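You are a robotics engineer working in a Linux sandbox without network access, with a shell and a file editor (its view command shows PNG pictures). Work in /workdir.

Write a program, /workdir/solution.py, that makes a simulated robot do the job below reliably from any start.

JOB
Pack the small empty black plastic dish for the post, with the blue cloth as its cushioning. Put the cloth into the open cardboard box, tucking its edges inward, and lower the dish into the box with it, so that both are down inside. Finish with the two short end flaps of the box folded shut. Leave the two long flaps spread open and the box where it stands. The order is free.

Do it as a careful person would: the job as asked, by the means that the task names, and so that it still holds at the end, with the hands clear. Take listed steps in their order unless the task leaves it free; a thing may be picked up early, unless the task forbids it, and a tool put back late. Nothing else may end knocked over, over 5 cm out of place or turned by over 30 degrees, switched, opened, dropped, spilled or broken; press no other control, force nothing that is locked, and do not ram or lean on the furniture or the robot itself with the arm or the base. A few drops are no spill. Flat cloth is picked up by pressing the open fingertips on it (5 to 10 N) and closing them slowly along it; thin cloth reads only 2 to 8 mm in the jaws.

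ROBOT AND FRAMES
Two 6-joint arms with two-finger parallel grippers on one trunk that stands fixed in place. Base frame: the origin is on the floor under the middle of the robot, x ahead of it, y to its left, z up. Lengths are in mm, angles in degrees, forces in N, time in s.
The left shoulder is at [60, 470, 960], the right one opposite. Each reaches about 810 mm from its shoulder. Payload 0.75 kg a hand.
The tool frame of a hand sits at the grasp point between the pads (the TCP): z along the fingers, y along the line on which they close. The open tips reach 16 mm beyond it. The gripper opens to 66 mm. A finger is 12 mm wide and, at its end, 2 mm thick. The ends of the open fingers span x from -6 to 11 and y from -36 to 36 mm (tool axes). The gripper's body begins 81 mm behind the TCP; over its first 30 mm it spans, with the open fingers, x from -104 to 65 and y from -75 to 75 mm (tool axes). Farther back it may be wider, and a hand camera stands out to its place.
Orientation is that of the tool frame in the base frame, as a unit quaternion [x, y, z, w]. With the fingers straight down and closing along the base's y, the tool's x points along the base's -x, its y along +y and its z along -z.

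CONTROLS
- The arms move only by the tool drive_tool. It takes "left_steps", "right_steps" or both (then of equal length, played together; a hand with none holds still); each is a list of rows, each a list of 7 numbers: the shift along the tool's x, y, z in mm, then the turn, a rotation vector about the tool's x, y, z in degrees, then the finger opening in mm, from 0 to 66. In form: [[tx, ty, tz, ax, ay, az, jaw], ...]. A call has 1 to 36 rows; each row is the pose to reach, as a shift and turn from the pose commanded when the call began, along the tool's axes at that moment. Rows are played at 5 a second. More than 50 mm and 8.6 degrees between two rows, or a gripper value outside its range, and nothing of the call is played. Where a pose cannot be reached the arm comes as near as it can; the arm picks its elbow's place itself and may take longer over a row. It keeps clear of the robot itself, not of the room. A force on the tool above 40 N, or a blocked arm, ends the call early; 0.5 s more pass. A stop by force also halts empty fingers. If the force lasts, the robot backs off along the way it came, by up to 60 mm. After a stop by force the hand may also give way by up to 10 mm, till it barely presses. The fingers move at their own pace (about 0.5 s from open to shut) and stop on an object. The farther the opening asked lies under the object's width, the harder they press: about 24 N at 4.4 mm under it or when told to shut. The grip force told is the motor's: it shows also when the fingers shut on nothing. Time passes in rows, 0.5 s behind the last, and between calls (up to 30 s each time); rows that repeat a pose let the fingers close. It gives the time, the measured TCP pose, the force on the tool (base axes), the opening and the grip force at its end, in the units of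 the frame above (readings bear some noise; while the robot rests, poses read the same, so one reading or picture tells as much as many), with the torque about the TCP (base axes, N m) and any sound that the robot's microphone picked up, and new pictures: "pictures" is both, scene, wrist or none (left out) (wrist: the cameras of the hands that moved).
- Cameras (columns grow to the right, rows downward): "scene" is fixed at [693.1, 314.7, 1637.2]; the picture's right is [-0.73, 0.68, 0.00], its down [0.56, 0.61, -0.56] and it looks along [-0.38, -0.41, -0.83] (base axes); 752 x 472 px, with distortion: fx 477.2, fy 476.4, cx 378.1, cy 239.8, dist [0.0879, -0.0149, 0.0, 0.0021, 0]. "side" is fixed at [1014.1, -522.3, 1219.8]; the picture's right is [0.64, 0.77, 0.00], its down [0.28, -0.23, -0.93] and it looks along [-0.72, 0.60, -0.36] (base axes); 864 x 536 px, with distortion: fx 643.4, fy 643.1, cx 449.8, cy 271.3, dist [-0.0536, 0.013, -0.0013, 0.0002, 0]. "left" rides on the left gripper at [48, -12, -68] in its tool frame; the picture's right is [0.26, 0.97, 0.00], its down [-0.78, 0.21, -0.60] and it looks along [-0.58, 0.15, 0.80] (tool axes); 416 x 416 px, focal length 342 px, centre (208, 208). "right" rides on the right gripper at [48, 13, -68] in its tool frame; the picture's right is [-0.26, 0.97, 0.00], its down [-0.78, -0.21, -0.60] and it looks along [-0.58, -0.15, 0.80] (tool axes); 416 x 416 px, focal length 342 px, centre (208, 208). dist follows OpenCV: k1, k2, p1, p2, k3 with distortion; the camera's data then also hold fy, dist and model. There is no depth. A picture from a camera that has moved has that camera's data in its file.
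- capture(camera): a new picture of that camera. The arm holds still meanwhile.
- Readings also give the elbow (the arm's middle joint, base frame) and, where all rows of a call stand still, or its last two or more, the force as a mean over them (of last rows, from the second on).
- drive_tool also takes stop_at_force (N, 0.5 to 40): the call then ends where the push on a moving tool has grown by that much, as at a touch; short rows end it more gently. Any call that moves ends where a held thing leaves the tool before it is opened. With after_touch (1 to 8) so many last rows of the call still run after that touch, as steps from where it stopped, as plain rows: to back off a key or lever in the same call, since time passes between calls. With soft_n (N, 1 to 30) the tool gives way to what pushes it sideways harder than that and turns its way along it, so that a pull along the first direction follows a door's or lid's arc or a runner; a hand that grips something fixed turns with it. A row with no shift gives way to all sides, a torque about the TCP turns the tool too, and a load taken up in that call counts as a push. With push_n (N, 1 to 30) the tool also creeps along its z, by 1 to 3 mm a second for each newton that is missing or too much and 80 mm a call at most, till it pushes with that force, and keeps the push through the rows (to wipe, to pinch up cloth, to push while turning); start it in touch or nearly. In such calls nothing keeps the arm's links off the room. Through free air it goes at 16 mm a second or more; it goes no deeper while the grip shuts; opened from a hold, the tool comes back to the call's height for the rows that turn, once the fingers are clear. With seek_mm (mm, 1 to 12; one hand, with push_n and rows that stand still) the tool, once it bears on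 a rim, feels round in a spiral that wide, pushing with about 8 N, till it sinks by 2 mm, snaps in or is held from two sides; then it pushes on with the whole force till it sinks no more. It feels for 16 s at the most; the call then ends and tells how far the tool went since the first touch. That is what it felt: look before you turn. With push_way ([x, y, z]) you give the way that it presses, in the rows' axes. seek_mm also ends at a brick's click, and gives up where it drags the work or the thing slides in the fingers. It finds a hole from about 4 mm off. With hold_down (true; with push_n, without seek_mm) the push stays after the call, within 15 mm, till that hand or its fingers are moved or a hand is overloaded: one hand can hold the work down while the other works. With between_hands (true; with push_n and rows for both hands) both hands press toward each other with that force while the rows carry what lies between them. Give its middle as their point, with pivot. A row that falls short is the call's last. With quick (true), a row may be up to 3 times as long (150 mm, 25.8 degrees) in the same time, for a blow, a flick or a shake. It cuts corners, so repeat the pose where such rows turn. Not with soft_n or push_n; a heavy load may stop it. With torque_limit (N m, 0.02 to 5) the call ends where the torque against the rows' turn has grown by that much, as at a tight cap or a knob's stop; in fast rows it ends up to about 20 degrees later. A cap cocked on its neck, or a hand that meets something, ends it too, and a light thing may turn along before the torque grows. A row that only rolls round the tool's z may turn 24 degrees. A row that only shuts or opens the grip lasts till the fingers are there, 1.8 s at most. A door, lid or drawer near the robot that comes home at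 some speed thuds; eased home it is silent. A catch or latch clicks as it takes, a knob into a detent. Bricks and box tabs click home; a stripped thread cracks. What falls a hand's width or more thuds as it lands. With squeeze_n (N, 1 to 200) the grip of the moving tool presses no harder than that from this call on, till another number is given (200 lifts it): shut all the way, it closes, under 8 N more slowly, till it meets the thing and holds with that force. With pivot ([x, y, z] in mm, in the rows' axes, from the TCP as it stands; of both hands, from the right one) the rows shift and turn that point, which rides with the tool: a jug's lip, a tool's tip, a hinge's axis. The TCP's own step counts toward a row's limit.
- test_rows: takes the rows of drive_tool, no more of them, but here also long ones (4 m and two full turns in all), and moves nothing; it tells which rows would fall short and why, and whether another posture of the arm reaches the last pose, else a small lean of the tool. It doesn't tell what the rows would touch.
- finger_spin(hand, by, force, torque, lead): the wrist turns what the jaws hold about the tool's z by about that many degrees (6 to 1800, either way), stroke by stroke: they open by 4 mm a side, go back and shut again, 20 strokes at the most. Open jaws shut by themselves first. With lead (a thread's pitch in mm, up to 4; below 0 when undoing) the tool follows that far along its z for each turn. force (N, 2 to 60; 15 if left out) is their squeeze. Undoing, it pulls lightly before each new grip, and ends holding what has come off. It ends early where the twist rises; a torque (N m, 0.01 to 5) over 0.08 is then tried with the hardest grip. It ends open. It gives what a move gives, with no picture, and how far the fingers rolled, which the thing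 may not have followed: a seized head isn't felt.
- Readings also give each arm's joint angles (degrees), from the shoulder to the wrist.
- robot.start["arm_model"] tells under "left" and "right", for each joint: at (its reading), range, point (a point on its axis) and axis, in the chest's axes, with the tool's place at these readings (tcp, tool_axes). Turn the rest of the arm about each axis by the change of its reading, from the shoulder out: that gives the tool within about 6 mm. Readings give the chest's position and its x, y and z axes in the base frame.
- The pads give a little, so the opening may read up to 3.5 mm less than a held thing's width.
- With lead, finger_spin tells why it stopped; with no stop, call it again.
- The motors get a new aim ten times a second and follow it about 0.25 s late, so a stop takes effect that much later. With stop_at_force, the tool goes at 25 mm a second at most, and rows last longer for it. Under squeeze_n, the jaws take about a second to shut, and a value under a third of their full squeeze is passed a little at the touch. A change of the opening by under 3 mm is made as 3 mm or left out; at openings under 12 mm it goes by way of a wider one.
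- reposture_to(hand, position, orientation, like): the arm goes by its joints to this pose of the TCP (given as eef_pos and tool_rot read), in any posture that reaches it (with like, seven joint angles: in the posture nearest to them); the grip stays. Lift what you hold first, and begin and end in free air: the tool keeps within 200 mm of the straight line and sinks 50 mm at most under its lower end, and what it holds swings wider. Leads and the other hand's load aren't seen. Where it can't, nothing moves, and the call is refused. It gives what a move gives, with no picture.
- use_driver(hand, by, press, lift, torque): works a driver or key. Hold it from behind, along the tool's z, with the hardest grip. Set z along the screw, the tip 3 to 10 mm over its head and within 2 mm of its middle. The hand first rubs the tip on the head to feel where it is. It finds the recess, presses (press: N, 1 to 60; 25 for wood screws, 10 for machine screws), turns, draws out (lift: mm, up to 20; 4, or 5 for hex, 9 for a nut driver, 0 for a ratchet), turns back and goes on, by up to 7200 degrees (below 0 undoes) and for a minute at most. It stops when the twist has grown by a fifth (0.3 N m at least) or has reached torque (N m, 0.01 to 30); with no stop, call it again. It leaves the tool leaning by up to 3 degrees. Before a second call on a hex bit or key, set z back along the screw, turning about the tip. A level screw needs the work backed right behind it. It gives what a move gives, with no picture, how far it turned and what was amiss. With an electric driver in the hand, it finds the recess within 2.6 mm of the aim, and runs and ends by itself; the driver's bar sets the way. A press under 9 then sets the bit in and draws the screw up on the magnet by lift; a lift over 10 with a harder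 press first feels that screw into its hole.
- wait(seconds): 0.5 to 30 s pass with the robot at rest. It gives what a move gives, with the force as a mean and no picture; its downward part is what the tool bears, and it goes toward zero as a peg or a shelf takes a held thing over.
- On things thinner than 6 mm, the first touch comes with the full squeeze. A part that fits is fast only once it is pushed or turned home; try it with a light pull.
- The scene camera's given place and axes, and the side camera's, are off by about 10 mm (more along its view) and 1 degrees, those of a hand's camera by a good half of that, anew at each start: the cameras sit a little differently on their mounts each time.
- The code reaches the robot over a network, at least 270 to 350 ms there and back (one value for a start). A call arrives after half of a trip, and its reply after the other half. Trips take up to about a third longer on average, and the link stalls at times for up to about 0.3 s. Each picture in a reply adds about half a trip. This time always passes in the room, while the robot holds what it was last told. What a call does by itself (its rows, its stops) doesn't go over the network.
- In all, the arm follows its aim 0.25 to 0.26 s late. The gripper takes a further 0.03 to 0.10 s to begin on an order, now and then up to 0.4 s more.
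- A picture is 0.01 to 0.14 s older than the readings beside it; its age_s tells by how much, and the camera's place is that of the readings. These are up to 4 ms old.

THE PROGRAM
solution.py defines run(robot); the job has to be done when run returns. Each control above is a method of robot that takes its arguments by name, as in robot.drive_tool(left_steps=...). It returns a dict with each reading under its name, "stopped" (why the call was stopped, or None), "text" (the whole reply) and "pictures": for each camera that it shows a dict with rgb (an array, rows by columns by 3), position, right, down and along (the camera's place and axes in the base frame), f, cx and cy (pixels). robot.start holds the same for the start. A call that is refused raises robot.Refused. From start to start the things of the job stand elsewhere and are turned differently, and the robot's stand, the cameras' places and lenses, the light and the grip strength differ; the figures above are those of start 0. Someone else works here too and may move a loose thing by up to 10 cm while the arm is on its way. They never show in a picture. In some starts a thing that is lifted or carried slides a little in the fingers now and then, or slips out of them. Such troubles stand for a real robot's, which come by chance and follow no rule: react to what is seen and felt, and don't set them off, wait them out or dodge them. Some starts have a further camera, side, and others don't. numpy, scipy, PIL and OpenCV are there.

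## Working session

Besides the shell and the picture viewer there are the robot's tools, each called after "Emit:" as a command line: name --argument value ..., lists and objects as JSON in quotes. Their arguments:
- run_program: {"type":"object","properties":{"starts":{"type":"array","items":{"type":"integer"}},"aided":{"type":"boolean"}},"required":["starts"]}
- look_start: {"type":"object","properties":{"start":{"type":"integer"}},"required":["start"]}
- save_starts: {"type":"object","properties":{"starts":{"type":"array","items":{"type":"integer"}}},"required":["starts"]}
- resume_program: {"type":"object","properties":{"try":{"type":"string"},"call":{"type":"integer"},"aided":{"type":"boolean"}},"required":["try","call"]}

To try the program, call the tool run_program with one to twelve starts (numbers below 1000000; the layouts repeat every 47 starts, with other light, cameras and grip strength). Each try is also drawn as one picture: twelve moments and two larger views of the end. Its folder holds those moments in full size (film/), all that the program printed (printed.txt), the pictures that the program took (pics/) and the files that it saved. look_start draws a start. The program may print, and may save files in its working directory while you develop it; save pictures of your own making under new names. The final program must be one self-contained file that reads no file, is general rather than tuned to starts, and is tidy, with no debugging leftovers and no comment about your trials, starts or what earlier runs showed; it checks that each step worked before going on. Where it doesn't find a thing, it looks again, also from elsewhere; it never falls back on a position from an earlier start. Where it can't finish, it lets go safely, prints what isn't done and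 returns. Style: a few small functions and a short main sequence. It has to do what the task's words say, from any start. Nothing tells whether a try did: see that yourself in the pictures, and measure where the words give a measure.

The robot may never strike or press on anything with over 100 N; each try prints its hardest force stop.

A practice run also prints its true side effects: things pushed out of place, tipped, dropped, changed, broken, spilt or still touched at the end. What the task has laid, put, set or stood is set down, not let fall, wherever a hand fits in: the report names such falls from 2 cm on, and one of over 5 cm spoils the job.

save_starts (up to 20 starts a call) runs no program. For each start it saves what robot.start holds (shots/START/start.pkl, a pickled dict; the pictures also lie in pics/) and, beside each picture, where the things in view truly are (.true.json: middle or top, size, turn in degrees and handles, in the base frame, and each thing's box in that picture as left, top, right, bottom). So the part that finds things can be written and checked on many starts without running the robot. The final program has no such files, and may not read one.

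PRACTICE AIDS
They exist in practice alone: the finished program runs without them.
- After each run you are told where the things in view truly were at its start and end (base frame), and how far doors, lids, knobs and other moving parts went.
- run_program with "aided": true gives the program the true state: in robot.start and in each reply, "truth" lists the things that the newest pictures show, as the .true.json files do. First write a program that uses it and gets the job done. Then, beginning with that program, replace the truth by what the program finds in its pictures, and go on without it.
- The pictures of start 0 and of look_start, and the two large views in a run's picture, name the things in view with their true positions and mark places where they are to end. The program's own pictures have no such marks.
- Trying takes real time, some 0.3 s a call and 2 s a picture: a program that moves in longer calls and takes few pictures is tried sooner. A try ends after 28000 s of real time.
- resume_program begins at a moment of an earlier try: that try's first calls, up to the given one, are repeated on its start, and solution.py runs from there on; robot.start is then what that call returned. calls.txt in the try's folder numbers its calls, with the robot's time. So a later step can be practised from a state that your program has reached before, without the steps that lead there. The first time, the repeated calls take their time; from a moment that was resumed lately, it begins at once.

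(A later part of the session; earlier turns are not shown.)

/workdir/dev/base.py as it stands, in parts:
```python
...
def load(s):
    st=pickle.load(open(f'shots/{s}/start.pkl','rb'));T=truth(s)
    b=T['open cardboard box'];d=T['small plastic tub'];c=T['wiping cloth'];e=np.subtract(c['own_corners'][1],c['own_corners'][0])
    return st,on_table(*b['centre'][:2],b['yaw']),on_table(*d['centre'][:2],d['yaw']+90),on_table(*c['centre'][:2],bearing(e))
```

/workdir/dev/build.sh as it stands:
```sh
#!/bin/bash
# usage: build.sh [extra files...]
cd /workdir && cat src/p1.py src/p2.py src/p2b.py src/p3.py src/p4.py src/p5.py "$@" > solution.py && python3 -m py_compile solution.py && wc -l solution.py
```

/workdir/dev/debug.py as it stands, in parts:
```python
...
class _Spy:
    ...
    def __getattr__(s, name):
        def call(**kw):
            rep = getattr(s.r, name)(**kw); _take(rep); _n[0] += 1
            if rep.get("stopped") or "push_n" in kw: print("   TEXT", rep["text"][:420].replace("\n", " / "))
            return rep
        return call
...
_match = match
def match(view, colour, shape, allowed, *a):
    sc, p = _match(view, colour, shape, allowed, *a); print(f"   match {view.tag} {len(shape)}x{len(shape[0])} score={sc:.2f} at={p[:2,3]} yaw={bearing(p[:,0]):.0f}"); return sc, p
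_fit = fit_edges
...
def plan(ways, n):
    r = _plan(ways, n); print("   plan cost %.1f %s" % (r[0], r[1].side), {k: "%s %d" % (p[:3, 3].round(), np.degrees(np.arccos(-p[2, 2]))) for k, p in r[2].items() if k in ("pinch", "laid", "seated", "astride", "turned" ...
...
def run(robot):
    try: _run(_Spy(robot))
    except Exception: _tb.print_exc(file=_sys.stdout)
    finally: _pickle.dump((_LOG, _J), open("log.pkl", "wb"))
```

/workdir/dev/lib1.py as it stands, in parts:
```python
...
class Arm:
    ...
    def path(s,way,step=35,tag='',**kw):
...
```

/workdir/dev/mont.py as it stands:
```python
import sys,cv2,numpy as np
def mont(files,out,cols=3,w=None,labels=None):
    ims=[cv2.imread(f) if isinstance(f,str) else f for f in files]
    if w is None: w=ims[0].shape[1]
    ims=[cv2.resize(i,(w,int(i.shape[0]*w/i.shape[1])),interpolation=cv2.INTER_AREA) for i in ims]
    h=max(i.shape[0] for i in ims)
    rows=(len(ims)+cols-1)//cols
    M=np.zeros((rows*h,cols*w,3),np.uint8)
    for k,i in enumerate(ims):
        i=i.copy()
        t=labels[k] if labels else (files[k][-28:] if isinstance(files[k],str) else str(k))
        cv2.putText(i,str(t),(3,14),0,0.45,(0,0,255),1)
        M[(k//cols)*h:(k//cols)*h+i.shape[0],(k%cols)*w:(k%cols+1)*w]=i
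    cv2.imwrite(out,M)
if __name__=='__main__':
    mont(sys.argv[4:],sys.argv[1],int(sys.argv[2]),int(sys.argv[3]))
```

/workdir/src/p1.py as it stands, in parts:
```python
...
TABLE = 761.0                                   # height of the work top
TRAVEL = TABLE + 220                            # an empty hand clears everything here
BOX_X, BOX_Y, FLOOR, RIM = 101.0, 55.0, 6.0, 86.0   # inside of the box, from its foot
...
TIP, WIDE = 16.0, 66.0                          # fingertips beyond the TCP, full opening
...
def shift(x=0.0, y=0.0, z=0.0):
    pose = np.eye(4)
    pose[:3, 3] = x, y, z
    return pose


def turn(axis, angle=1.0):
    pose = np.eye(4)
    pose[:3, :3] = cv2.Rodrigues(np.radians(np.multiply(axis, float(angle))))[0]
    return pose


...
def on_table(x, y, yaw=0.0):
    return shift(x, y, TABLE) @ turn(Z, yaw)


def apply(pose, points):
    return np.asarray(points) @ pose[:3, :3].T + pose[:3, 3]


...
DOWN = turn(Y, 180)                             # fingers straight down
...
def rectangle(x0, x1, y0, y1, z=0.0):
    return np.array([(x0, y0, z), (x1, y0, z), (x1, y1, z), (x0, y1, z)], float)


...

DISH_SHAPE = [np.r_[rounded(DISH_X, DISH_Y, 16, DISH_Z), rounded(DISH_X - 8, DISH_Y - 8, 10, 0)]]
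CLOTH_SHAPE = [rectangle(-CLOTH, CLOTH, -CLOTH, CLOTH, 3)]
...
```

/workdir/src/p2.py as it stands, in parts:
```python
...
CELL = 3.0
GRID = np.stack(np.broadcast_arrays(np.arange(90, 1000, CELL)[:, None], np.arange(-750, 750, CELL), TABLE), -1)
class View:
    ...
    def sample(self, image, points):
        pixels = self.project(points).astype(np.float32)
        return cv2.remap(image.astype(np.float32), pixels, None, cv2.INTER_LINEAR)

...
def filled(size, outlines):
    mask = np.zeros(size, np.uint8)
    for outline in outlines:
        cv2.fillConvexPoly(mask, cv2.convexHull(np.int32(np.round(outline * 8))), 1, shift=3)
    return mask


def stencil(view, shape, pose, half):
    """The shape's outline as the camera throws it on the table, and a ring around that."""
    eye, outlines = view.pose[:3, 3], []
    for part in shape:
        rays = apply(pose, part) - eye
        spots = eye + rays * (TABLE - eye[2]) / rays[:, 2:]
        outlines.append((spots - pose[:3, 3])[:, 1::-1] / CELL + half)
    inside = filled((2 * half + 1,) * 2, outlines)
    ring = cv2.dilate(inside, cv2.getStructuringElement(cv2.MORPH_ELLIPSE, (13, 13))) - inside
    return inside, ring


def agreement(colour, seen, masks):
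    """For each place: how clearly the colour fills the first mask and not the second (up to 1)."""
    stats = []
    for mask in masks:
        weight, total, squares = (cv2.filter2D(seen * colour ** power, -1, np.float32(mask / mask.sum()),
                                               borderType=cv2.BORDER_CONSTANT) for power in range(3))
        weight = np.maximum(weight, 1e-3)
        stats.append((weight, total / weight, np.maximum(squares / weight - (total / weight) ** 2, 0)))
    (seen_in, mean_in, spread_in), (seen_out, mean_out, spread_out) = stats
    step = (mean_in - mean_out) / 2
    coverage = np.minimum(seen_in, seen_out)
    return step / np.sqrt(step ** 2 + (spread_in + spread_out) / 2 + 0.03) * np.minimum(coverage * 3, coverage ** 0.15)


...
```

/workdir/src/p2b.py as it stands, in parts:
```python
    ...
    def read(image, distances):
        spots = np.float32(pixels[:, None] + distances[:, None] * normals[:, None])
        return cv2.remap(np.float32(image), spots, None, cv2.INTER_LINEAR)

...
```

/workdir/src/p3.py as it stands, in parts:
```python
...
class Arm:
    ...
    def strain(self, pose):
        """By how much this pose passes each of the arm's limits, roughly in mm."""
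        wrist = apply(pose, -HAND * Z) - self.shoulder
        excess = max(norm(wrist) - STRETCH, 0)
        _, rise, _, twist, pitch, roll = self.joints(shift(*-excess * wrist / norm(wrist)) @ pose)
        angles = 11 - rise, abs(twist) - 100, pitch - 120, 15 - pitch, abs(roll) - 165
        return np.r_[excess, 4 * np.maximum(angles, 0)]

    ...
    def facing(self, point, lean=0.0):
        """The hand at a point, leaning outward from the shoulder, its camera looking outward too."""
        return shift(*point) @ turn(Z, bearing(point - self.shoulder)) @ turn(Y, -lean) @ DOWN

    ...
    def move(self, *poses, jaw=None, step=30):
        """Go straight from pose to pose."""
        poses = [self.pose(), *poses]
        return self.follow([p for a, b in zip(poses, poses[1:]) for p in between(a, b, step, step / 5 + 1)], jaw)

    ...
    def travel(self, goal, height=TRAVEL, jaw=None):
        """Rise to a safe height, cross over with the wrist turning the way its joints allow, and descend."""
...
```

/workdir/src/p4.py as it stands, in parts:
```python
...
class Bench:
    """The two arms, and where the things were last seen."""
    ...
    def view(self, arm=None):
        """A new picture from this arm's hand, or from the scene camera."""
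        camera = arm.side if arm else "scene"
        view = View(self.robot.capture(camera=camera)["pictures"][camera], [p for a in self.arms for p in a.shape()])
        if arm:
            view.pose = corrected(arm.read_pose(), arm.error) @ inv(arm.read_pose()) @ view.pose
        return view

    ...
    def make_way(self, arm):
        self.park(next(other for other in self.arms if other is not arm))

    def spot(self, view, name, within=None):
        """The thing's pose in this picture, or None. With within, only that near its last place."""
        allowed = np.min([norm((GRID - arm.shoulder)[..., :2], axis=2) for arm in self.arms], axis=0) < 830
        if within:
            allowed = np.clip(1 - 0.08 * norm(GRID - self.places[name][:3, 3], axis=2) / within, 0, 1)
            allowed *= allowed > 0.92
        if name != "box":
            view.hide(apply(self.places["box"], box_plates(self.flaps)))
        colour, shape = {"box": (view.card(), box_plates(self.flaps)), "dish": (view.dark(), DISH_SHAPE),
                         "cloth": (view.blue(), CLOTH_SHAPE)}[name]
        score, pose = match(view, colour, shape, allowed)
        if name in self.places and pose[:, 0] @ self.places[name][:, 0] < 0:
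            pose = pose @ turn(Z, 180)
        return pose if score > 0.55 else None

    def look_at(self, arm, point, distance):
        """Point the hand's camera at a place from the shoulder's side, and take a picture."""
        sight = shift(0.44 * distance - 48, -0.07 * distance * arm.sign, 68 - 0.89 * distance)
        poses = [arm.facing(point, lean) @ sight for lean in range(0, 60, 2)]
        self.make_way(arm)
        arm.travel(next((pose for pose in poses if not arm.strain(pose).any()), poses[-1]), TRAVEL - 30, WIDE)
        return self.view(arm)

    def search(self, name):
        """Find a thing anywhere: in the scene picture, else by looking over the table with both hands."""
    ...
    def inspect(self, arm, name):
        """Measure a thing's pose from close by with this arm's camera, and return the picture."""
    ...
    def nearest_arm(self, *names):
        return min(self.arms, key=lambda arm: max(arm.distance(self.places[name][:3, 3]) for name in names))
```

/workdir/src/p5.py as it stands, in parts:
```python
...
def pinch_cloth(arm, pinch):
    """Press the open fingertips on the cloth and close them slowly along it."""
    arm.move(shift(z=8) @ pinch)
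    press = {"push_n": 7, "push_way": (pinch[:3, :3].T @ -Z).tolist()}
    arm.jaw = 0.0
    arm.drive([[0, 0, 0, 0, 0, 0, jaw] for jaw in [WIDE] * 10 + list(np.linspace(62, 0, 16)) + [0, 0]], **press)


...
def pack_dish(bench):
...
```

View /workdir/dev/m1.png

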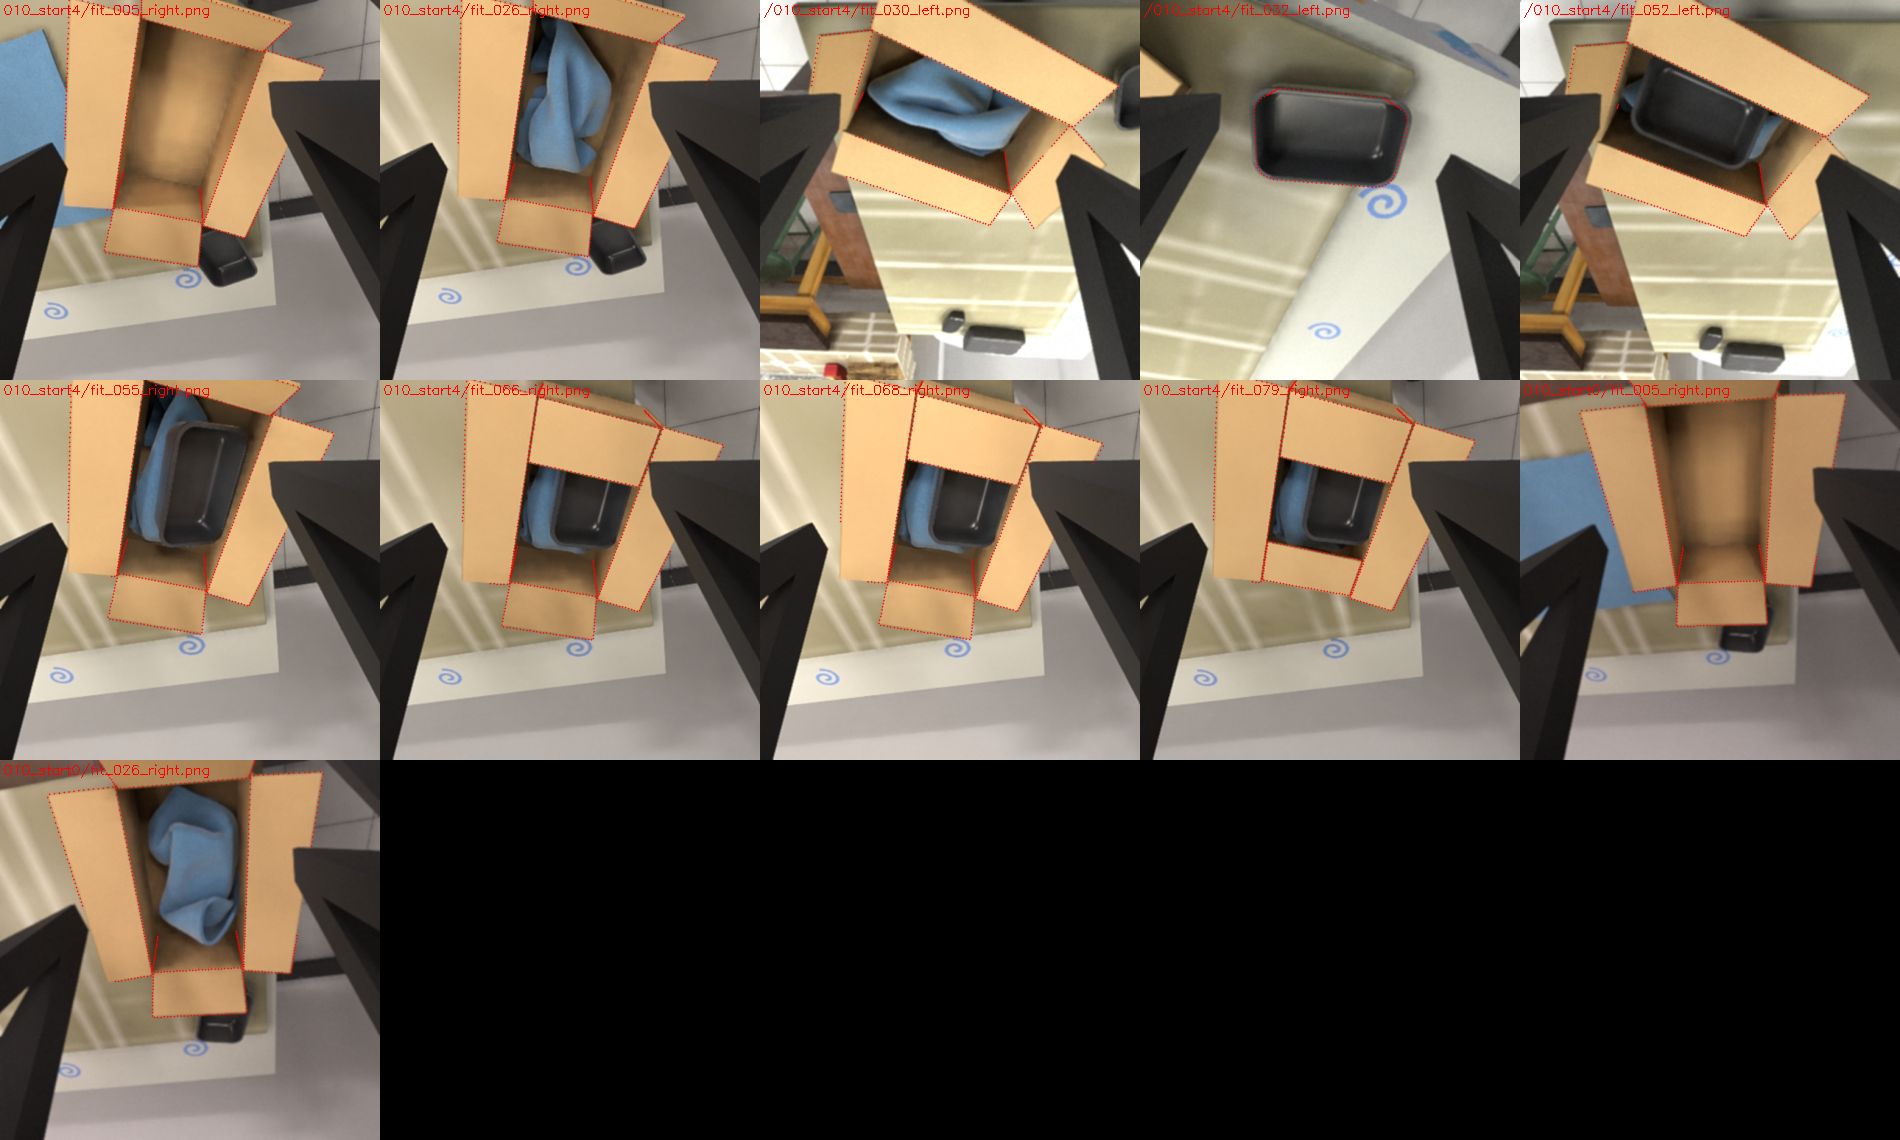

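```bash
cd /workdir && python3 - <<'E'
s=open('src/p2.py').read()
a=s.index("def stencil(");b=s.index("def agreement(")
s=s[:a]+'''def stencil(view, shape, hollow, pose):
    """The shape less its hollow, as the camera throws it on the table, and a ring around it."""
    eye = view.pose[:3, 3]

    def thrown(part):
        rays = apply(pose, part) - eye
        return (eye + rays * (TABLE - eye[2]) / rays[:, 2:] - pose[:3, 3])[:, 1::-1] / CELL

    half = int(min(np.abs(thrown(np.concatenate(shape))).max(), 200)) + 8
    body, hole = (filled((2 * half + 1,) * 2, [thrown(part) + half for part in parts]) for parts in (shape, hollow))
    ring = cv2.dilate(body, cv2.getStructuringElement(cv2.MORPH_ELLIPSE, (13, 13))) - body
    return body * (1 - hole), ring


'''+s[b:]
a=s.index("def match(")
s=s[:a]+'''def match(view, colour, shape, hollow, allowed):
    """Best score and pose for a shape of this colour; allowed weighs the cells of the table."""
    top, seen = view.sample(colour, GRID), view.sample(view.free, GRID)
    eye, points = view.pose[:3, 3], np.concatenate(shape)
    scale = (eye[2] - TABLE) / (eye[2] - TABLE - 0.7 * points[:, 2].max())
    lump = cv2.GaussianBlur(top * seen, (0, 0), norm(points[:, :2], axis=1).max() / CELL / 2) * allowed
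    spot, yaw, score = GRID[np.unravel_index(lump.argmax(), lump.shape)][:2], 0.0, 0.0
    for turns in (range(0, 180, 20), range(0, 180, 12), range(-6, 7, 3)):
        found = []
        for angle in np.add(turns, yaw):
            scores = allowed * agreement(top, seen, stencil(view, shape, hollow, on_table(*spot, angle)))
            found.append((scores.max(), angle, *GRID[np.unravel_index(scores.argmax(), scores.shape)][:2]))
        score, yaw, *place = max(found)
        spot = spot + (place - spot) / scale
    return score, on_table(*spot, yaw)
'''
s=s.replace("np.float32(mask / mask.sum())","np.float32(mask) / max(mask.sum(), 1)")
open('src/p2.py','w').write(s)
s=open('src/p1.py').read()
s=s.replace("DISH_SHAPE = ","OPENING = [rectangle(-BOX_X, BOX_X, -BOX_Y, BOX_Y, RIM)]\nDISH_SHAPE = ")
open('src/p1.py','w').write(s)
s=open('src/p4.py').read()
s=s.replace("score, pose = match(view, colour, shape, allowed)",'''eye = view.pose[:3, 3]
        allowed = allowed * (norm((GRID - eye)[..., :2], axis=2) < 2 * (eye[2] - TABLE))
        score, pose = match(view, colour, shape, OPENING if name == "box" else [], allowed)''')
a=s.index("        sight = shift(0.44");b=s.index("        return self.view(arm)\n\n    def search")
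s=s[:a]+'''        for lean in range(0, 46, 2):
            pose = arm.facing(point, lean) @ shift(0.44 * distance - 48, -0.07 * distance * arm.sign, 68 - 0.89 * distance)
            pose[2, 3] = max(pose[2, 3], TRAVEL - 30)
            if not arm.strain(pose).any():
                break
        self.make_way(arm)
        arm.travel(pose, TRAVEL - 30, WIDE)
'''+s[b:]
open('src/p4.py','w').write(s)
s=open('dev/debug.py').read()
s=s.replace("def match(view, colour, shape, allowed, *a):\n    sc, p = _match(view, colour, shape, allowed, *a)","def match(view, colour, shape, *a):\n    sc, p = _match(view, colour, shape, *a)")
s=s.replace('''rep["text"][:420].replace("\\n", " / ")''','''[l for l in rep["text"].split("\\n") if not l.startswith(("left_", "right_", "chest", "t:", "truth"))]''')
s=s.replace('''    finally: _pickle''','''    finally: print("\\n" * 3000); _pickle''') if 0 else s
open('dev/debug.py','w').write(s)
E
cat > dev/x1.py <<'E'


_SNAP=("lay_x",)
def pack_x(bench, V):
    bench.search("cloth")
    arm = bench.nearest_arm("cloth", "box")
    bench.inspect(arm, "box")
    bench.inspect(arm, "cloth")
    box, cloth, obstacles = bench.places["box"], bench.places["cloth"], bench.obstacles()
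    def way(edge, flip, end, x, y, lean, pitch, tilt):
        pinch = cloth @ turn(Z, edge) @ shift(V['at'][0] + 4 * x, V['at'][1] + 8 * y, 3) @ turn(Z, V['ridge'] + flip) @ turn(Y, 20 * lean) @ DOWN @ shift(z=-TIP)
        laid = box @ turn(Z, end) @ shift(V['path'][-1][0], 0, V['path'][-1][1]) @ turn([15 * tilt, 15 * pitch, 0]) @ turn(Z, V['roll'] + flip2) @ DOWN
        return {"pinch": (pinch, WIDE, obstacles), "laid": (laid, 20, obstacles)}
    ways = []
    for flip2 in (0, 180):
        r = plan([(arm, partial(way, *c)) for c in product((0, 90, 180, 270), (0, 180), (0, 180))], 5); ways.append(r)
    _, _, poses = min(ways, key=lambda r: r[0])
    arm.travel(shift(z=70) @ poses["pinch"])
    pinch_cloth(arm, poses["pinch"])
    hang = norm(apply(cloth, CLOTH_SHAPE[0]) - apply(poses["pinch"], TIP * Z), axis=1).max()
    lay_x(bench, arm, poses["laid"], hang, V)
    bench.inspect(arm, "box")
def lay_x(bench, arm, laid, hang, V):
    box = bench.places["box"]
    if apply(inv(box), laid[:3, 3])[0] < 0: box = box @ turn(Z, 180)
    at = lambda x, y, z: shift(*apply(box, (x, y, z)) - laid[:3, 3]) @ laid
    g = RIM + hang - 45; x0 = V['x0']
    arm.travel(at(x0, 0, RIM + hang + 35), TABLE + RIM + hang + 60)
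    arm.move(at(x0, 0, g), at(x0, 60, g), at(x0, -60, g), at(x0, 0, g), step=25)
    arm.move(*[at(x, 0, z if z > 0 else hang + z) for x, z in V['path']], step=20)
    arm.move(laid, jaw=20); arm.move(shift(z=110) @ laid)
VAR = {
 4: dict(at=(0, 0), ridge=0, roll=90, x0=-25, path=[(-25, -20), (20, 110), (55, 70)]),
 5: dict(at=(100, 0), ridge=0, roll=90, x0=-25, path=[(-25, -10), (-10, 200), (50, 130), (55, 75)]),
 7: dict(at=(100, 0), ridge=0, roll=0, x0=-25, path=[(-25, -10), (-10, 200), (50, 130), (55, 75)]),
 19: dict(at=(85, 0), ridge=90, roll=90, x0=-25, path=[(-25, -10), (-10, 200), (50, 130), (55, 75)]),
 36: dict(at=(90, 90), ridge=45, roll=90, x0=-25, path=[(-25, -10), (-25, 230), (50, 140), (55, 75)]),
 39: dict(at=(0, 0), ridge=45, roll=90, x0=-25, path=[(-25, -20), (20, 110), (55, 70)]),
}
def run(robot):
    V = VAR[KEY[tuple(robot.start["left_eef_pos"])]]; print(V)
    bench = Bench(robot)
    bench.search("box")
    pack_x(bench, V)
    pack_dish(bench)
    print("\n" * 2500)
E
python3 - <<'E' > dev/key.py
import pickle
print("\nKEY =",{tuple(pickle.load(open(f'/workdir/shots/{s}/start.pkl','rb'))['left_eef_pos']):s for s in range(60)})
E
python3 -c "
exec(open('/workdir/dev/key.py').read());print(len(KEY))"; dev/build.sh dev/key.py dev/x1.py dev/debug.py
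```

```text
60
855 solution.py
```

Emit:
run_program --starts '[4,5,7,19,36,39]' --aided true

```text
start 4: the program ran to its end; ended at 109 s after 41 calls; force stops 0; side effects: none; picture: runs/011_start4/film.png
truly, at the start (base frame, mm): wiping cloth middle [573.0, -250.0, 764.0], its own corners [[558.0, -59.0, 764.0], [388.0, -256.0, 765.0], [585.0, -430.0, 764.0], [755.0, -234.0, 765.0]], 100% lying open; box top [386.0, -85.0, 767.0], turned -161.0 degrees; small plastic tub middle [542.0, 96.0, 780.0], turned -29.0 degrees; left box flap middle [495.0, -47.0, 870.0], turned to -30.0 degrees (shut 90.0, open -12.0); right box flap middle [277.0, -123.0, 870.0], turned to -30.0 degrees (shut 90.0, open -12.0); front box flap middle [359.0, -8.0, 854.0], turned to -80.0 degrees (shut 90.0, open -12.0); rear box flap middle [413.0, -162.0, 854.0], turned to -80.0 degrees (shut 90.0, open -12.0); open cardboard box middle [386.0, -85.0, 804.0], turned -161.0 degrees
truly, at the end (base frame, mm): wiping cloth middle [389.0, -85.0, 795.0], its own corners [[308.0, -147.0, 770.0], [403.0, -110.0, 770.0], [363.0, -47.0, 770.0], [338.0, -82.0, 774.0]], 22% lying open; small plastic tub middle [564.0, 23.0, 780.0], turned -29.0 degrees; left box flap middle [495.0, -47.0, 870.0], turned to -30.1 degrees (shut 90.0, open -12.0); right box flap middle [277.0, -123.0, 870.0], turned to -30.1 degrees (shut 90.0, open -12.0); front box flap middle [359.0, -8.0, 854.0], turned to -80.0 degrees (shut 90.0, open -12.0); rear box flap middle [413.0, -162.0, 854.0], turned to -80.0 degrees (shut 90.0, open -12.0); open cardboard box middle [386.0, -85.0, 804.0], turned -161.0 degrees
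truly, parts that move: left box flap turns from 90 (shut) to -12 (open) degrees: -30 at the start, -30.1 to -30 on the way, -30.1 at the end; right box flap turns from 90 (shut) to -12 (open) degrees: -30 at the start, -30.1 to -30 on the way, -30.1 at the end; front box flap turns from 90 (shut) to -12 (open) degrees: -80 at the start, -80 to -80 on the way, -80 at the end; rear box flap turns from 90 (shut) to -12 (open) degrees: -80 at the start, -80 to -80 on the way, -80 at the end

start 5: the program ran to its end; ended at 94 s after 39 calls; force stops 0; side effects: none; picture: runs/011_start5/film.png
truly, at the start (base frame, mm): wiping cloth middle [573.0, -179.0, 764.0], its own corners [[558.0, 12.0, 764.0], [388.0, -186.0, 765.0], [585.0, -360.0, 764.0], [755.0, -163.0, 765.0]], 100% lying open; box top [367.0, -60.0, 767.0], turned 35.0 degrees; small plastic tub middle [548.0, 111.0, 780.0], turned 171.0 degrees; left box flap middle [272.0, -126.0, 870.0], turned to -30.0 degrees (shut 90.0, open -12.0); right box flap middle [462.0, 6.0, 870.0], turned to -30.0 degrees (shut 90.0, open -12.0); front box flap middle [414.0, -127.0, 854.0], turned to -80.0 degrees (shut 90.0, open -12.0); rear box flap middle [320.0, 7.0, 854.0], turned to -80.0 degrees (shut 90.0, open -12.0); open cardboard box middle [367.0, -60.0, 804.0], turned 35.0 degrees
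truly, at the end (base frame, mm): wiping cloth middle [357.0, -83.0, 789.0], its own corners [[447.0, -46.0, 772.0], [293.0, -47.0, 769.0], [291.0, -52.0, 770.0], [383.0, -61.0, 769.0]], 21% lying open; box top [367.0, -60.0, 767.0], turned 35.0 degrees; small plastic tub middle [353.0, -55.0, 821.0], turned 131.0 degrees; left box flap middle [271.0, -126.0, 870.0], turned to -30.1 degrees (shut 90.0, open -12.0); right box flap middle [462.0, 6.0, 870.0], turned to -30.1 degrees (shut 90.0, open -12.0); rear box flap middle [320.0, 8.0, 854.0], turned to -80.0 degrees (shut 90.0, open -12.0); front box flap middle [413.0, -127.0, 854.0], turned to -80.0 degrees (shut 90.0, open -12.0); open cardboard box middle [367.0, -60.0, 804.0], turned 35.0 degrees
truly, parts that move: left box flap turns from 90 (shut) to -12 (open) degrees: -30 at the start, -30.1 to -30 on the way, -30.1 at the end; right box flap turns from 90 (shut) to -12 (open) degrees: -30 at the start, -30.1 to -30 on the way, -30.1 at the end; front box flap turns from 90 (shut) to -12 (open) degrees: -80 at the start, -80 to -80 on the way, -80 at the end; rear box flap turns from 90 (shut) to -12 (open) degrees: -80 at the start, -80 to -80 on the way, -80 at the end

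start 7: the program ran to its end; ended at 100 s after 41 calls; force stops 0; side effects: none; picture: runs/011_start7/film.png
truly, at the start (base frame, mm): wiping cloth middle [573.0, -179.0, 764.0], its own corners [[558.0, 12.0, 764.0], [388.0, -186.0, 765.0], [585.0, -360.0, 764.0], [755.0, -163.0, 765.0]], 100% lying open; box top [389.0, -35.0, 767.0], turned -135.0 degrees; small plastic tub middle [499.0, 139.0, 780.0], turned -23.0 degrees; left box flap middle [471.0, 47.0, 870.0], turned to -30.0 degrees (shut 90.0, open -12.0); right box flap middle [307.0, -117.0, 870.0], turned to -30.0 degrees (shut 90.0, open -12.0); front box flap middle [331.0, 23.0, 854.0], turned to -80.0 degrees (shut 90.0, open -12.0); rear box flap middle [447.0, -93.0, 854.0], turned to -80.0 degrees (shut 90.0, open -12.0); open cardboard box middle [389.0, -35.0, 804.0], turned -135.0 degrees
truly, at the end (base frame, mm): wiping cloth middle [388.0, -38.0, 782.0], its own corners [[368.0, -95.0, 770.0], [429.0, -14.0, 779.0], [448.0, 45.0, 775.0], [307.0, -62.0, 770.0]], 27% lying open; box top [389.0, -35.0, 767.0], turned -135.0 degrees; small plastic tub middle [380.0, -32.0, 815.0], turned -44.0 degrees; left box flap middle [471.0, 47.0, 870.0], turned to -30.1 degrees (shut 90.0, open -12.0); right box flap middle [307.0, -117.0, 870.0], turned to -30.1 degrees (shut 90.0, open -12.0); front box flap middle [331.0, 23.0, 854.0], turned to -80.0 degrees (shut 90.0, open -12.0); rear box flap middle [447.0, -93.0, 854.0], turned to -80.0 degrees (shut 90.0, open -12.0); open cardboard box middle [389.0, -35.0, 804.0], turned -135.0 degrees
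truly, parts that move: left box flap turns from 90 (shut) to -12 (open) degrees: -30 at the start, -30.1 to -30 on the way, -30.1 at the end; right box flap turns from 90 (shut) to -12 (open) degrees: -30 at the start, -30.1 to -30 on the way, -30.1 at the end; front box flap turns from 90 (shut) to -12 (open) degrees: -80 at the start, -80 to -80 on the way, -80 at the end; rear box flap turns from 90 (shut) to -12 (open) degrees: -80 at the start, -80 to -80 on the way, -80 at the end

start 19: the program ran to its end; ended at 98 s after 41 calls; force stops 0; side effects: none; picture: runs/011_start19/film.png
truly, at the start (base frame, mm): wiping cloth middle [573.0, -179.0, 764.0], its own corners [[558.0, 12.0, 764.0], [388.0, -186.0, 765.0], [585.0, -360.0, 764.0], [755.0, -163.0, 765.0]], 100% lying open; box top [345.0, -69.0, 767.0], turned 26.0 degrees; small plastic tub middle [552.0, 110.0, 780.0], turned 13.0 degrees; left box flap middle [241.0, -121.0, 870.0], turned to -30.0 degrees (shut 90.0, open -12.0); right box flap middle [449.0, -18.0, 870.0], turned to -30.0 degrees (shut 90.0, open -12.0); front box flap middle [381.0, -143.0, 854.0], turned to -80.0 degrees (shut 90.0, open -12.0); rear box flap middle [309.0, 4.0, 854.0], turned to -80.0 degrees (shut 90.0, open -12.0); open cardboard box middle [345.0, -69.0, 804.0], turned 26.0 degrees
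truly, at the end (base frame, mm): wiping cloth middle [347.0, -76.0, 786.0], its own corners [[278.0, -130.0, 770.0], [420.0, -66.0, 770.0], [375.0, 4.0, 776.0], [296.0, -74.0, 772.0]], 27% lying open; box top [345.0, -69.0, 767.0], turned 26.0 degrees; small plastic tub middle [332.0, -66.0, 822.0], turned -60.0 degrees; left box flap middle [241.0, -121.0, 870.0], turned to -30.0 degrees (shut 90.0, open -12.0); right box flap middle [449.0, -18.0, 870.0], turned to -30.0 degrees (shut 90.0, open -12.0); rear box flap middle [309.0, 4.0, 854.0], turned to -80.0 degrees (shut 90.0, open -12.0); front box flap middle [381.0, -143.0, 854.0], turned to -80.0 degrees (shut 90.0, open -12.0); open cardboard box middle [345.0, -69.0, 804.0], turned 26.0 degrees
truly, parts that move: left box flap turns from 90 (shut) to -12 (open) degrees: -30 at the start, -30 to -30 on the way, -30 at the end; right box flap turns from 90 (shut) to -12 (open) degrees: -30 at the start, -30 to -30 on the way, -30 at the end; front box flap turns from 90 (shut) to -12 (open) degrees: -80 at the start, -80 to -80 on the way, -80 at the end; rear box flap turns from 90 (shut) to -12 (open) degrees: -80 at the start, -80 to -80 on the way, -80 at the end

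start 36: the program ran to its end; ended at 99 s after 39 calls; force stops 0; side effects: none; picture: runs/011_start36/film.png
truly, at the start (base frame, mm): wiping cloth middle [573.0, -179.0, 764.0], its own corners [[558.0, 12.0, 764.0], [388.0, -186.0, 765.0], [585.0, -360.0, 764.0], [755.0, -163.0, 765.0]], 100% lying open; box top [396.0, -52.0, 767.0], turned -141.0 degrees; small plastic tub middle [518.0, 95.0, 780.0], turned 131.0 degrees; left box flap middle [486.0, 21.0, 870.0], turned to -30.0 degrees (shut 90.0, open -12.0); right box flap middle [306.0, -125.0, 870.0], turned to -30.0 degrees (shut 90.0, open -12.0); front box flap middle [344.0, 11.0, 854.0], turned to -80.0 degrees (shut 90.0, open -12.0); rear box flap middle [448.0, -116.0, 854.0], turned to -80.0 degrees (shut 90.0, open -12.0); open cardboard box middle [396.0, -52.0, 804.0], turned -141.0 degrees
truly, at the end (base frame, mm): wiping cloth middle [362.0, -69.0, 790.0], its own corners [[397.0, 12.0, 770.0], [426.0, -22.0, 770.0], [377.0, -135.0, 808.0], [436.0, -2.0, 771.0]], 20% lying open; box top [397.0, -52.0, 767.0], turned -141.0 degrees; small plastic tub middle [433.0, -38.0, 804.0], turned 129.0 degrees; left box flap middle [485.0, 20.0, 871.0], turned to -24.5 degrees (shut 90.0, open -12.0); right box flap middle [307.0, -124.0, 870.0], turned to -30.1 degrees (shut 90.0, open -12.0); front box flap middle [345.0, 12.0, 854.0], turned to -80.0 degrees (shut 90.0, open -12.0); rear box flap middle [448.0, -115.0, 854.0], turned to -80.0 degrees (shut 90.0, open -12.0); open cardboard box middle [397.0, -52.0, 804.0], turned -141.0 degrees
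truly, parts that move: left box flap turns from 90 (shut) to -12 (open) degrees: -30 at the start, -30.1 to -24.5 on the way, -24.5 at the end; right box flap turns from 90 (shut) to -12 (open) degrees: -30 at the start, -30.1 to -30 on the way, -30.1 at the end; front box flap turns from 90 (shut) to -12 (open) degrees: -80 at the start, -80 to -80 on the way, -80 at the end; rear box flap turns from 90 (shut) to -12 (open) degrees: -80 at the start, -80 to -80 on the way, -80 at the end

start 39: the program ran to its end; ended at 99 s after 39 calls; force stops 0; side effects: none; picture: runs/011_start39/film.png
truly, at the start (base frame, mm): wiping cloth middle [573.0, -250.0, 764.0], its own corners [[558.0, -59.0, 764.0], [388.0, -256.0, 765.0], [585.0, -430.0, 764.0], [755.0, -234.0, 765.0]], 100% lying open; small plastic tub middle [508.0, 70.0, 780.0], turned 57.0 degrees; left box flap middle [460.0, -34.0, 870.0], turned to -30.0 degrees (shut 90.0, open -12.0); right box flap middle [258.0, -147.0, 870.0], turned to -30.0 degrees (shut 90.0, open -12.0); front box flap middle [319.0, -19.0, 854.0], turned to -80.0 degrees (shut 90.0, open -12.0); rear box flap middle [399.0, -162.0, 854.0], turned to -80.0 degrees (shut 90.0, open -12.0); open cardboard box middle [359.0, -91.0, 804.0], turned -151.0 degrees
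truly, at the end (base frame, mm): wiping cloth middle [335.0, -104.0, 787.0], its own corners [[342.0, -43.0, 770.0], [363.0, -148.0, 770.0], [396.0, -128.0, 786.0], [364.0, -65.0, 771.0]], 20% lying open; small plastic tub middle [382.0, -63.0, 810.0], turned 117.0 degrees; left box flap middle [460.0, -33.0, 870.0], turned to -30.1 degrees (shut 90.0, open -12.0); right box flap middle [258.0, -147.0, 870.0], turned to -30.1 degrees (shut 90.0, open -12.0); front box flap middle [319.0, -19.0, 854.0], turned to -80.0 degrees (shut 90.0, open -12.0); rear box flap middle [399.0, -161.0, 854.0], turned to -80.0 degrees (shut 90.0, open -12.0); open cardboard box middle [359.0, -90.0, 804.0], turned -151.0 degrees
truly, parts that move: left box flap turns from 90 (shut) to -12 (open) degrees: -30 at the start, -30.1 to -30 on the way, -30.1 at the end; right box flap turns from 90 (shut) to -12 (open) degrees: -30 at the start, -30.1 to -30 on the way, -30.1 at the end; front box flap turns from 90 (shut) to -12 (open) degrees: -80 at the start, -80 to -80 on the way, -80 at the end; rear box flap turns from 90 (shut) to -12 (open) degrees: -80 at the start, -80 to -80 on the way, -80 at the end
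```

```bash
cd /workdir; for s in 4 5 7 19 36 39; do echo == $s; grep -v '^$' runs/011_start$s/printed.txt | head -1; grep TRUE runs/011_start$s/printed.txt | sed -n '2p;6p;$p' | sed -e 's/.*dish/dish/' | cut -c1-200; done; grep -v '^$' runs/011_start4/printed.txt | tail -22 | cut -c1-220; grep TEXT runs/011_start*/printed.txt | cut -c1-500 | head -8
python3 - <<'E'
import sys,glob;sys.path.insert(0,'dev')
from mont import mont
import cv2
L=[]
for s in (4,5,7,19,36,39):
    f=sorted(glob.glob(f'runs/011_start{s}/fit*.png'));sd=sorted(glob.glob(f'runs/011_start{s}/pics/*side.png'))
    L+=[sd[1],sd[2],f[1],f[2],f[-1]]
mont(L,'dev/m1.png',5,330)
E
```

```text
== 4
{'at': (0, 0), 'ridge': 0, 'roll': 90, 'x0': -25, 'path': [(-25, -20), (20, 110), (55, 70)]}
dish', [542.0, 96.0, 780.0], '[-206.4 -120.4   19. ]', 42.0, 0, [761.0, 799.0]) ('cloth', '[ -9.9  57.3 238. ]', 1081.0, '[[55, 60, 136], [-28, 95, 172], [-59, 18, 179], [-20, 38, 140]]')
dish', [542.0, 96.0, 780.0], '[-206.4 -120.4   19. ]', 42.0, 0, [761.0, 799.0]) ('cloth', '[-3.1  3.2 35. ]', 837.0, '[[94, 33, 9], [-8, 29, 9], [9, -43, 9], [44, -18, 13]]')
dish', [564.0, 23.0, 780.0], '[-203.5  -44.2   19. ]', 42.0, 0, [761.0, 799.0]) ('cloth', '[-2.8  1.  34. ]', 834.0, '[[94, 33, 9], [-8, 29, 9], [9, -43, 9], [44, -18, 13]]')
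== 5
{'at': (100, 0), 'ridge': 0, 'roll': 90, 'x0': -25, 'path': [(-25, -10), (-10, 200), (50, 130), (55, 75)]}
dish', [548.0, 111.0, 780.0], '[246.3  36.3  19. ]', 46.0, 0, [761.0, 799.0]) ('cloth', '[ 23.3 -22.5 258. ]', 1159.0, '[[71, -31, 119], [-11, 21, 292], [-29, 28, 296], [13, -20, 117]]')
dish', [548.0, 111.0, 780.0], '[246.3  36.3  19. ]', 46.0, 0, [761.0, 799.0]) ('cloth', '[-18.4 -14.   35. ]', 851.0, '[[72, -36, 11], [-47, 53, 9], [-57, 42, 9], [13, -10, 9]]')
dish', [353.0, -55.0, 821.0], '[-8.6 12.1 60. ]', 6.0, 31, [773.0, 868.0]) ('cloth', '[-21.4 -13.1  28. ]', 831.0, '[[74, -34, 11], [-53, 53, 8], [-58, 50, 9], [13, -10, 8]]')
== 7
{'at': (100, 0), 'ridge': 0, 'roll': 0, 'x0': -25, 'path': [(-25, -10), (-10, 200), (50, 130), (55, 75)]}
dish', [499.0, 139.0, 780.0], '[-200.8  -45.3   19. ]', 22.0, 0, [761.0, 799.0]) ('cloth', '[ 39.6  -5.7 284. ]', 1171.0, '[[25, 28, 153], [-6, 23, 293], [-52, -27, 318], [50, -46, 141]]')
dish', [499.0, 139.0, 780.0], '[-200.8  -45.3   19. ]', 22.0, 0, [761.0, 799.0]) ('cloth', '[ 4.9 -2.1 31. ]', 840.0, '[[57, 28, 9], [-44, 14, 22], [-98, -16, 13], [77, -39, 9]]')
dish', [380.0, -32.0, 815.0], '[ 4.2 -8.5 54. ]', 1.0, 9, [788.0, 843.0]) ('cloth', '[ 2.8  1.4 21. ]', 815.0, '[[57, 28, 9], [-43, 13, 18], [-98, -15, 14], [77, -39, 9]]')
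== 19
{'at': (85, 0), 'ridge': 90, 'roll': 90, 'x0': -25, 'path': [(-25, -10), (-10, 200), (50, 130), (55, 75)]}
dish', [552.0, 110.0, 780.0], '[264.5  70.1  19. ]', 77.0, 0, [761.0, 799.0]) ('cloth', '[ 10.7 -85.3 264. ]', 1153.0, '[[-39, -79, 115], [55, -145, 285], [86, -73, 312], [3, -59, 134]]')
dish', [552.0, 110.0, 780.0], '[264.5  70.1  19. ]', 77.0, 0, [761.0, 799.0]) ('cloth', '[-4.4 -9.  32. ]', 830.0, '[[-87, -25, 9], [67, -32, 9], [58, 52, 15], [-47, 16, 9]]')
dish', [332.0, -66.0, 822.0], '[-10.4   8.4  61. ]', 4.0, 4, [797.0, 846.0]) ('cloth', '[-1.3 -7.2 25. ]', 817.0, '[[-87, -25, 9], [69, -30, 9], [59, 52, 15], [-46, 17, 11]]')
== 36
{'at': (90, 90), 'ridge': 45, 'roll': 90, 'x0': -25, 'path': [(-25, -10), (-25, 230), (50, 140), (55, 75)]}
dish', [518.0, 95.0, 780.0], '[-187.3  -37.5   19. ]', 2.0, 0, [761.0, 799.0]) ('cloth', '[-34.8 -20.7 290. ]', 1185.0, '[[4, -70, 125], [-88, -14, 202], [-41, 55, 396], [-98, -31, 242]]')
dish', [518.0, 95.0, 780.0], '[-187.3  -37.5   19. ]', 2.0, 0, [761.0, 799.0]) ('cloth', '[35.1 -9.1 33. ]', 853.0, '[[-41, -51, 9], [-42, -4, 9], [46, 53, 65], [-62, -16, 13]]')
dish', [433.0, -38.0, 804.0], '[-36.8  11.8  43. ]', 0.0, 20, [765.0, 842.0]) ('cloth', '[37.9 -8.8 29. ]', 843.0, '[[-40, -50, 9], [-41, -5, 9], [68, 52, 47], [-62, -14, 10]]')
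== 39
{'at': (0, 0), 'ridge': 45, 'roll': 90, 'x0': -25, 'path': [(-25, -20), (20, 110), (55, 70)]}
dish', [508.0, 70.0, 780.0], '[-208.4  -68.6   19. ]', -62.0, 0, [761.0, 799.0]) ('cloth', '[-28.3  -1.5 218. ]', 1066.0, '[[-62, -70, 126], [-34, -2, 126], [14, 42, 158], [-49, -8, 123]]')
dish', [508.0, 70.0, 780.0], '[-208.4  -68.6   19. ]', -62.0, 0, [761.0, 799.0]) ('cloth', '[27.3 -0.3 33. ]', 845.0, '[[-7, -51, 10], [24, 52, 10], [-9, 42, 21], [-18, -18, 14]]')
dish', [382.0, -63.0, 810.0], '[-33.2 -12.5  49. ]', -2.0, 28, [765.0, 855.0]) ('cloth', '[27.8  0.6 26. ]', 821.0, '[[-8, -49, 9], [25, 53, 9], [-14, 51, 25], [-16, -19, 10]]')
#27 l travel<look_at t=80/453 at=[ 300.   10. 1057.] err=[ 1.7 -0.1  2.9] F=[-11.  23. -12.] jaw=66.0/0.1 
   match 028_left 9x4 score=0.74 at=[384.2 -75. ] yaw=20
   fit 028_left at=[385.1 -78.6] yaw=19.9 error=[-1.5 -0.9 -0.1] share=0.96 [-32, 86]
      TRUE box [386.0, -85.0, 804.0] -161.0 0 flaps [-30.1, -30.1, -80.0, -80.0] ('dish', [542.0, 96.0, 780.0], '[-206.4 -120.4   19. ]', 42.0, 0, [761.0, 799.0]) ('cloth', '[-2.5  1.9 35. ]', 838.0, '[[94, 33, 9], [-8, 
#29 l travel<look_at t=85/460 at=[473. 131. 964.] err=[-0.5 -3.2 -1.1] F=[-23.  18.  -7.] jaw=66.0/0.0 
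   match 030_left 1x40 score=0.84 at=[540.  99.] yaw=63
   fit 030_left at=[543.1  99.1] yaw=61.3 error=[ 0.4 -0.9 -0.2] share=0.91 
      TRUE box [386.0, -85.0, 804.0] -161.0 0 flaps [-30.1, -30.1, -80.0, -80.0] ('dish', [542.0, 96.0, 780.0], '[-206.4 -120.4   19. ]', 42.0, 0, [761.0, 799.0]) ('cloth', '[-2.5  1.9 35. ]', 838.0, '[[94, 33, 9], [-8, 
   plan cost 3.7 left {'pinch': '[571. 149. 794.] 16', 'seated': '[426. -58. 829.] 18'}
#31 l travel<pack_dish t=90/467 at=[563. 165. 851.] err=[-2.3  4.4 -0.5] F=[ 3. -2.  4.] jaw=66.0/0.1 
#32 l move<pack_dish t=92/469 at=[571. 149. 794.] err=[ 1.6 -0.8  0.5] F=[-21.  12.   4.] jaw=36.0/0.1 
#33 l grip<pack_dish t=93/470 at=[571. 149. 794.] err=[ 2.7 -2.1  0.9] F=[-12.   7.   4.] jaw=0.0/25.3 
#34 l move<pack_dish t=95/471 at=[571. 149. 844.] err=[ 1.9 -1.7 -0.3] F=[ 0.  0. -8.] jaw=0.0/25.0 
#35 l travel<pack_dish t=98/474 at=[426. -58. 959.] err=[ 1.6 -0.1  1.1] F=[-12.  18.  -2.] jaw=0.0/25.6 
#36 l move<pack_dish t=101/481 at=[426. -58. 829.] err=[ 1.  -0.2  0.5] F=[-20.  27.   0.] jaw=0.0/25.9 
#37 l grip<pack_dish t=103/490 at=[426. -58. 829.] err=[ 1.  -0.4  0.6] F=[-0. -1. -0.] jaw=13.9/0.1 
#38 l move<pack_dish t=104/501 at=[421. -48. 862.] err=[-0.8 -0.3 -1.3] F=[ 20. -28.  -4.] jaw=13.9/0.0 
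#39 l move<pack_dish t=106/503 at=[421. -48. 962.] err=[-0.6 -0.7  1.6] F=[ 4. -7. -5.] jaw=13.9/0.0 
#40 l travel<look_at t=109/505 at=[ 304.   13. 1061.] err=[ 2.  -0.4 -0.3] F=[ 4. -5. -5.] jaw=65.7/0.0 
   match 041_left 9x4 score=0.81 at=[386.5 -78.5] yaw=20
   fit 041_left at=[387.4 -78.9] yaw=19.6 error=[-3.5 -1.  -0.7] share=0.95 [-32, 86]
      TRUE box [386.0, -85.0, 804.0] -161.0 0 flaps [-30.1, -30.1, -80.0, -80.0] ('dish', [564.0, 23.0, 780.0], '[-203.5  -44.2   19. ]', 42.0, 0, [761.0, 799.0]) ('cloth', '[-2.8  1.  34. ]', 834.0, '[[94, 33, 9], [-8, 
runs/011_start19/printed.txt:   TEXT ["right joints allow a turn about the tool's z of: [100.0, -240.0]"]
runs/011_start36/printed.txt:   TEXT ["right joints allow a turn about the tool's z of: [70.0, -270.0]"]
runs/011_start39/printed.txt:   TEXT ["right joints allow a turn about the tool's z of: [60.0, -290.0]"]
runs/011_start4/printed.txt:   TEXT ["right joints allow a turn about the tool's z of: [110.0, -240.0]"]
runs/011_start5/printed.txt:   TEXT ["right joints allow a turn about the tool's z of: [180.0, -160.0]", 'stopped in row 24 (right hand): the held thing left the tool; the commanded pose is now the measured one']
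runs/011_start7/printed.txt:   TEXT ["right joints allow a turn about the tool's z of: [20.0, -330.0]"]
```

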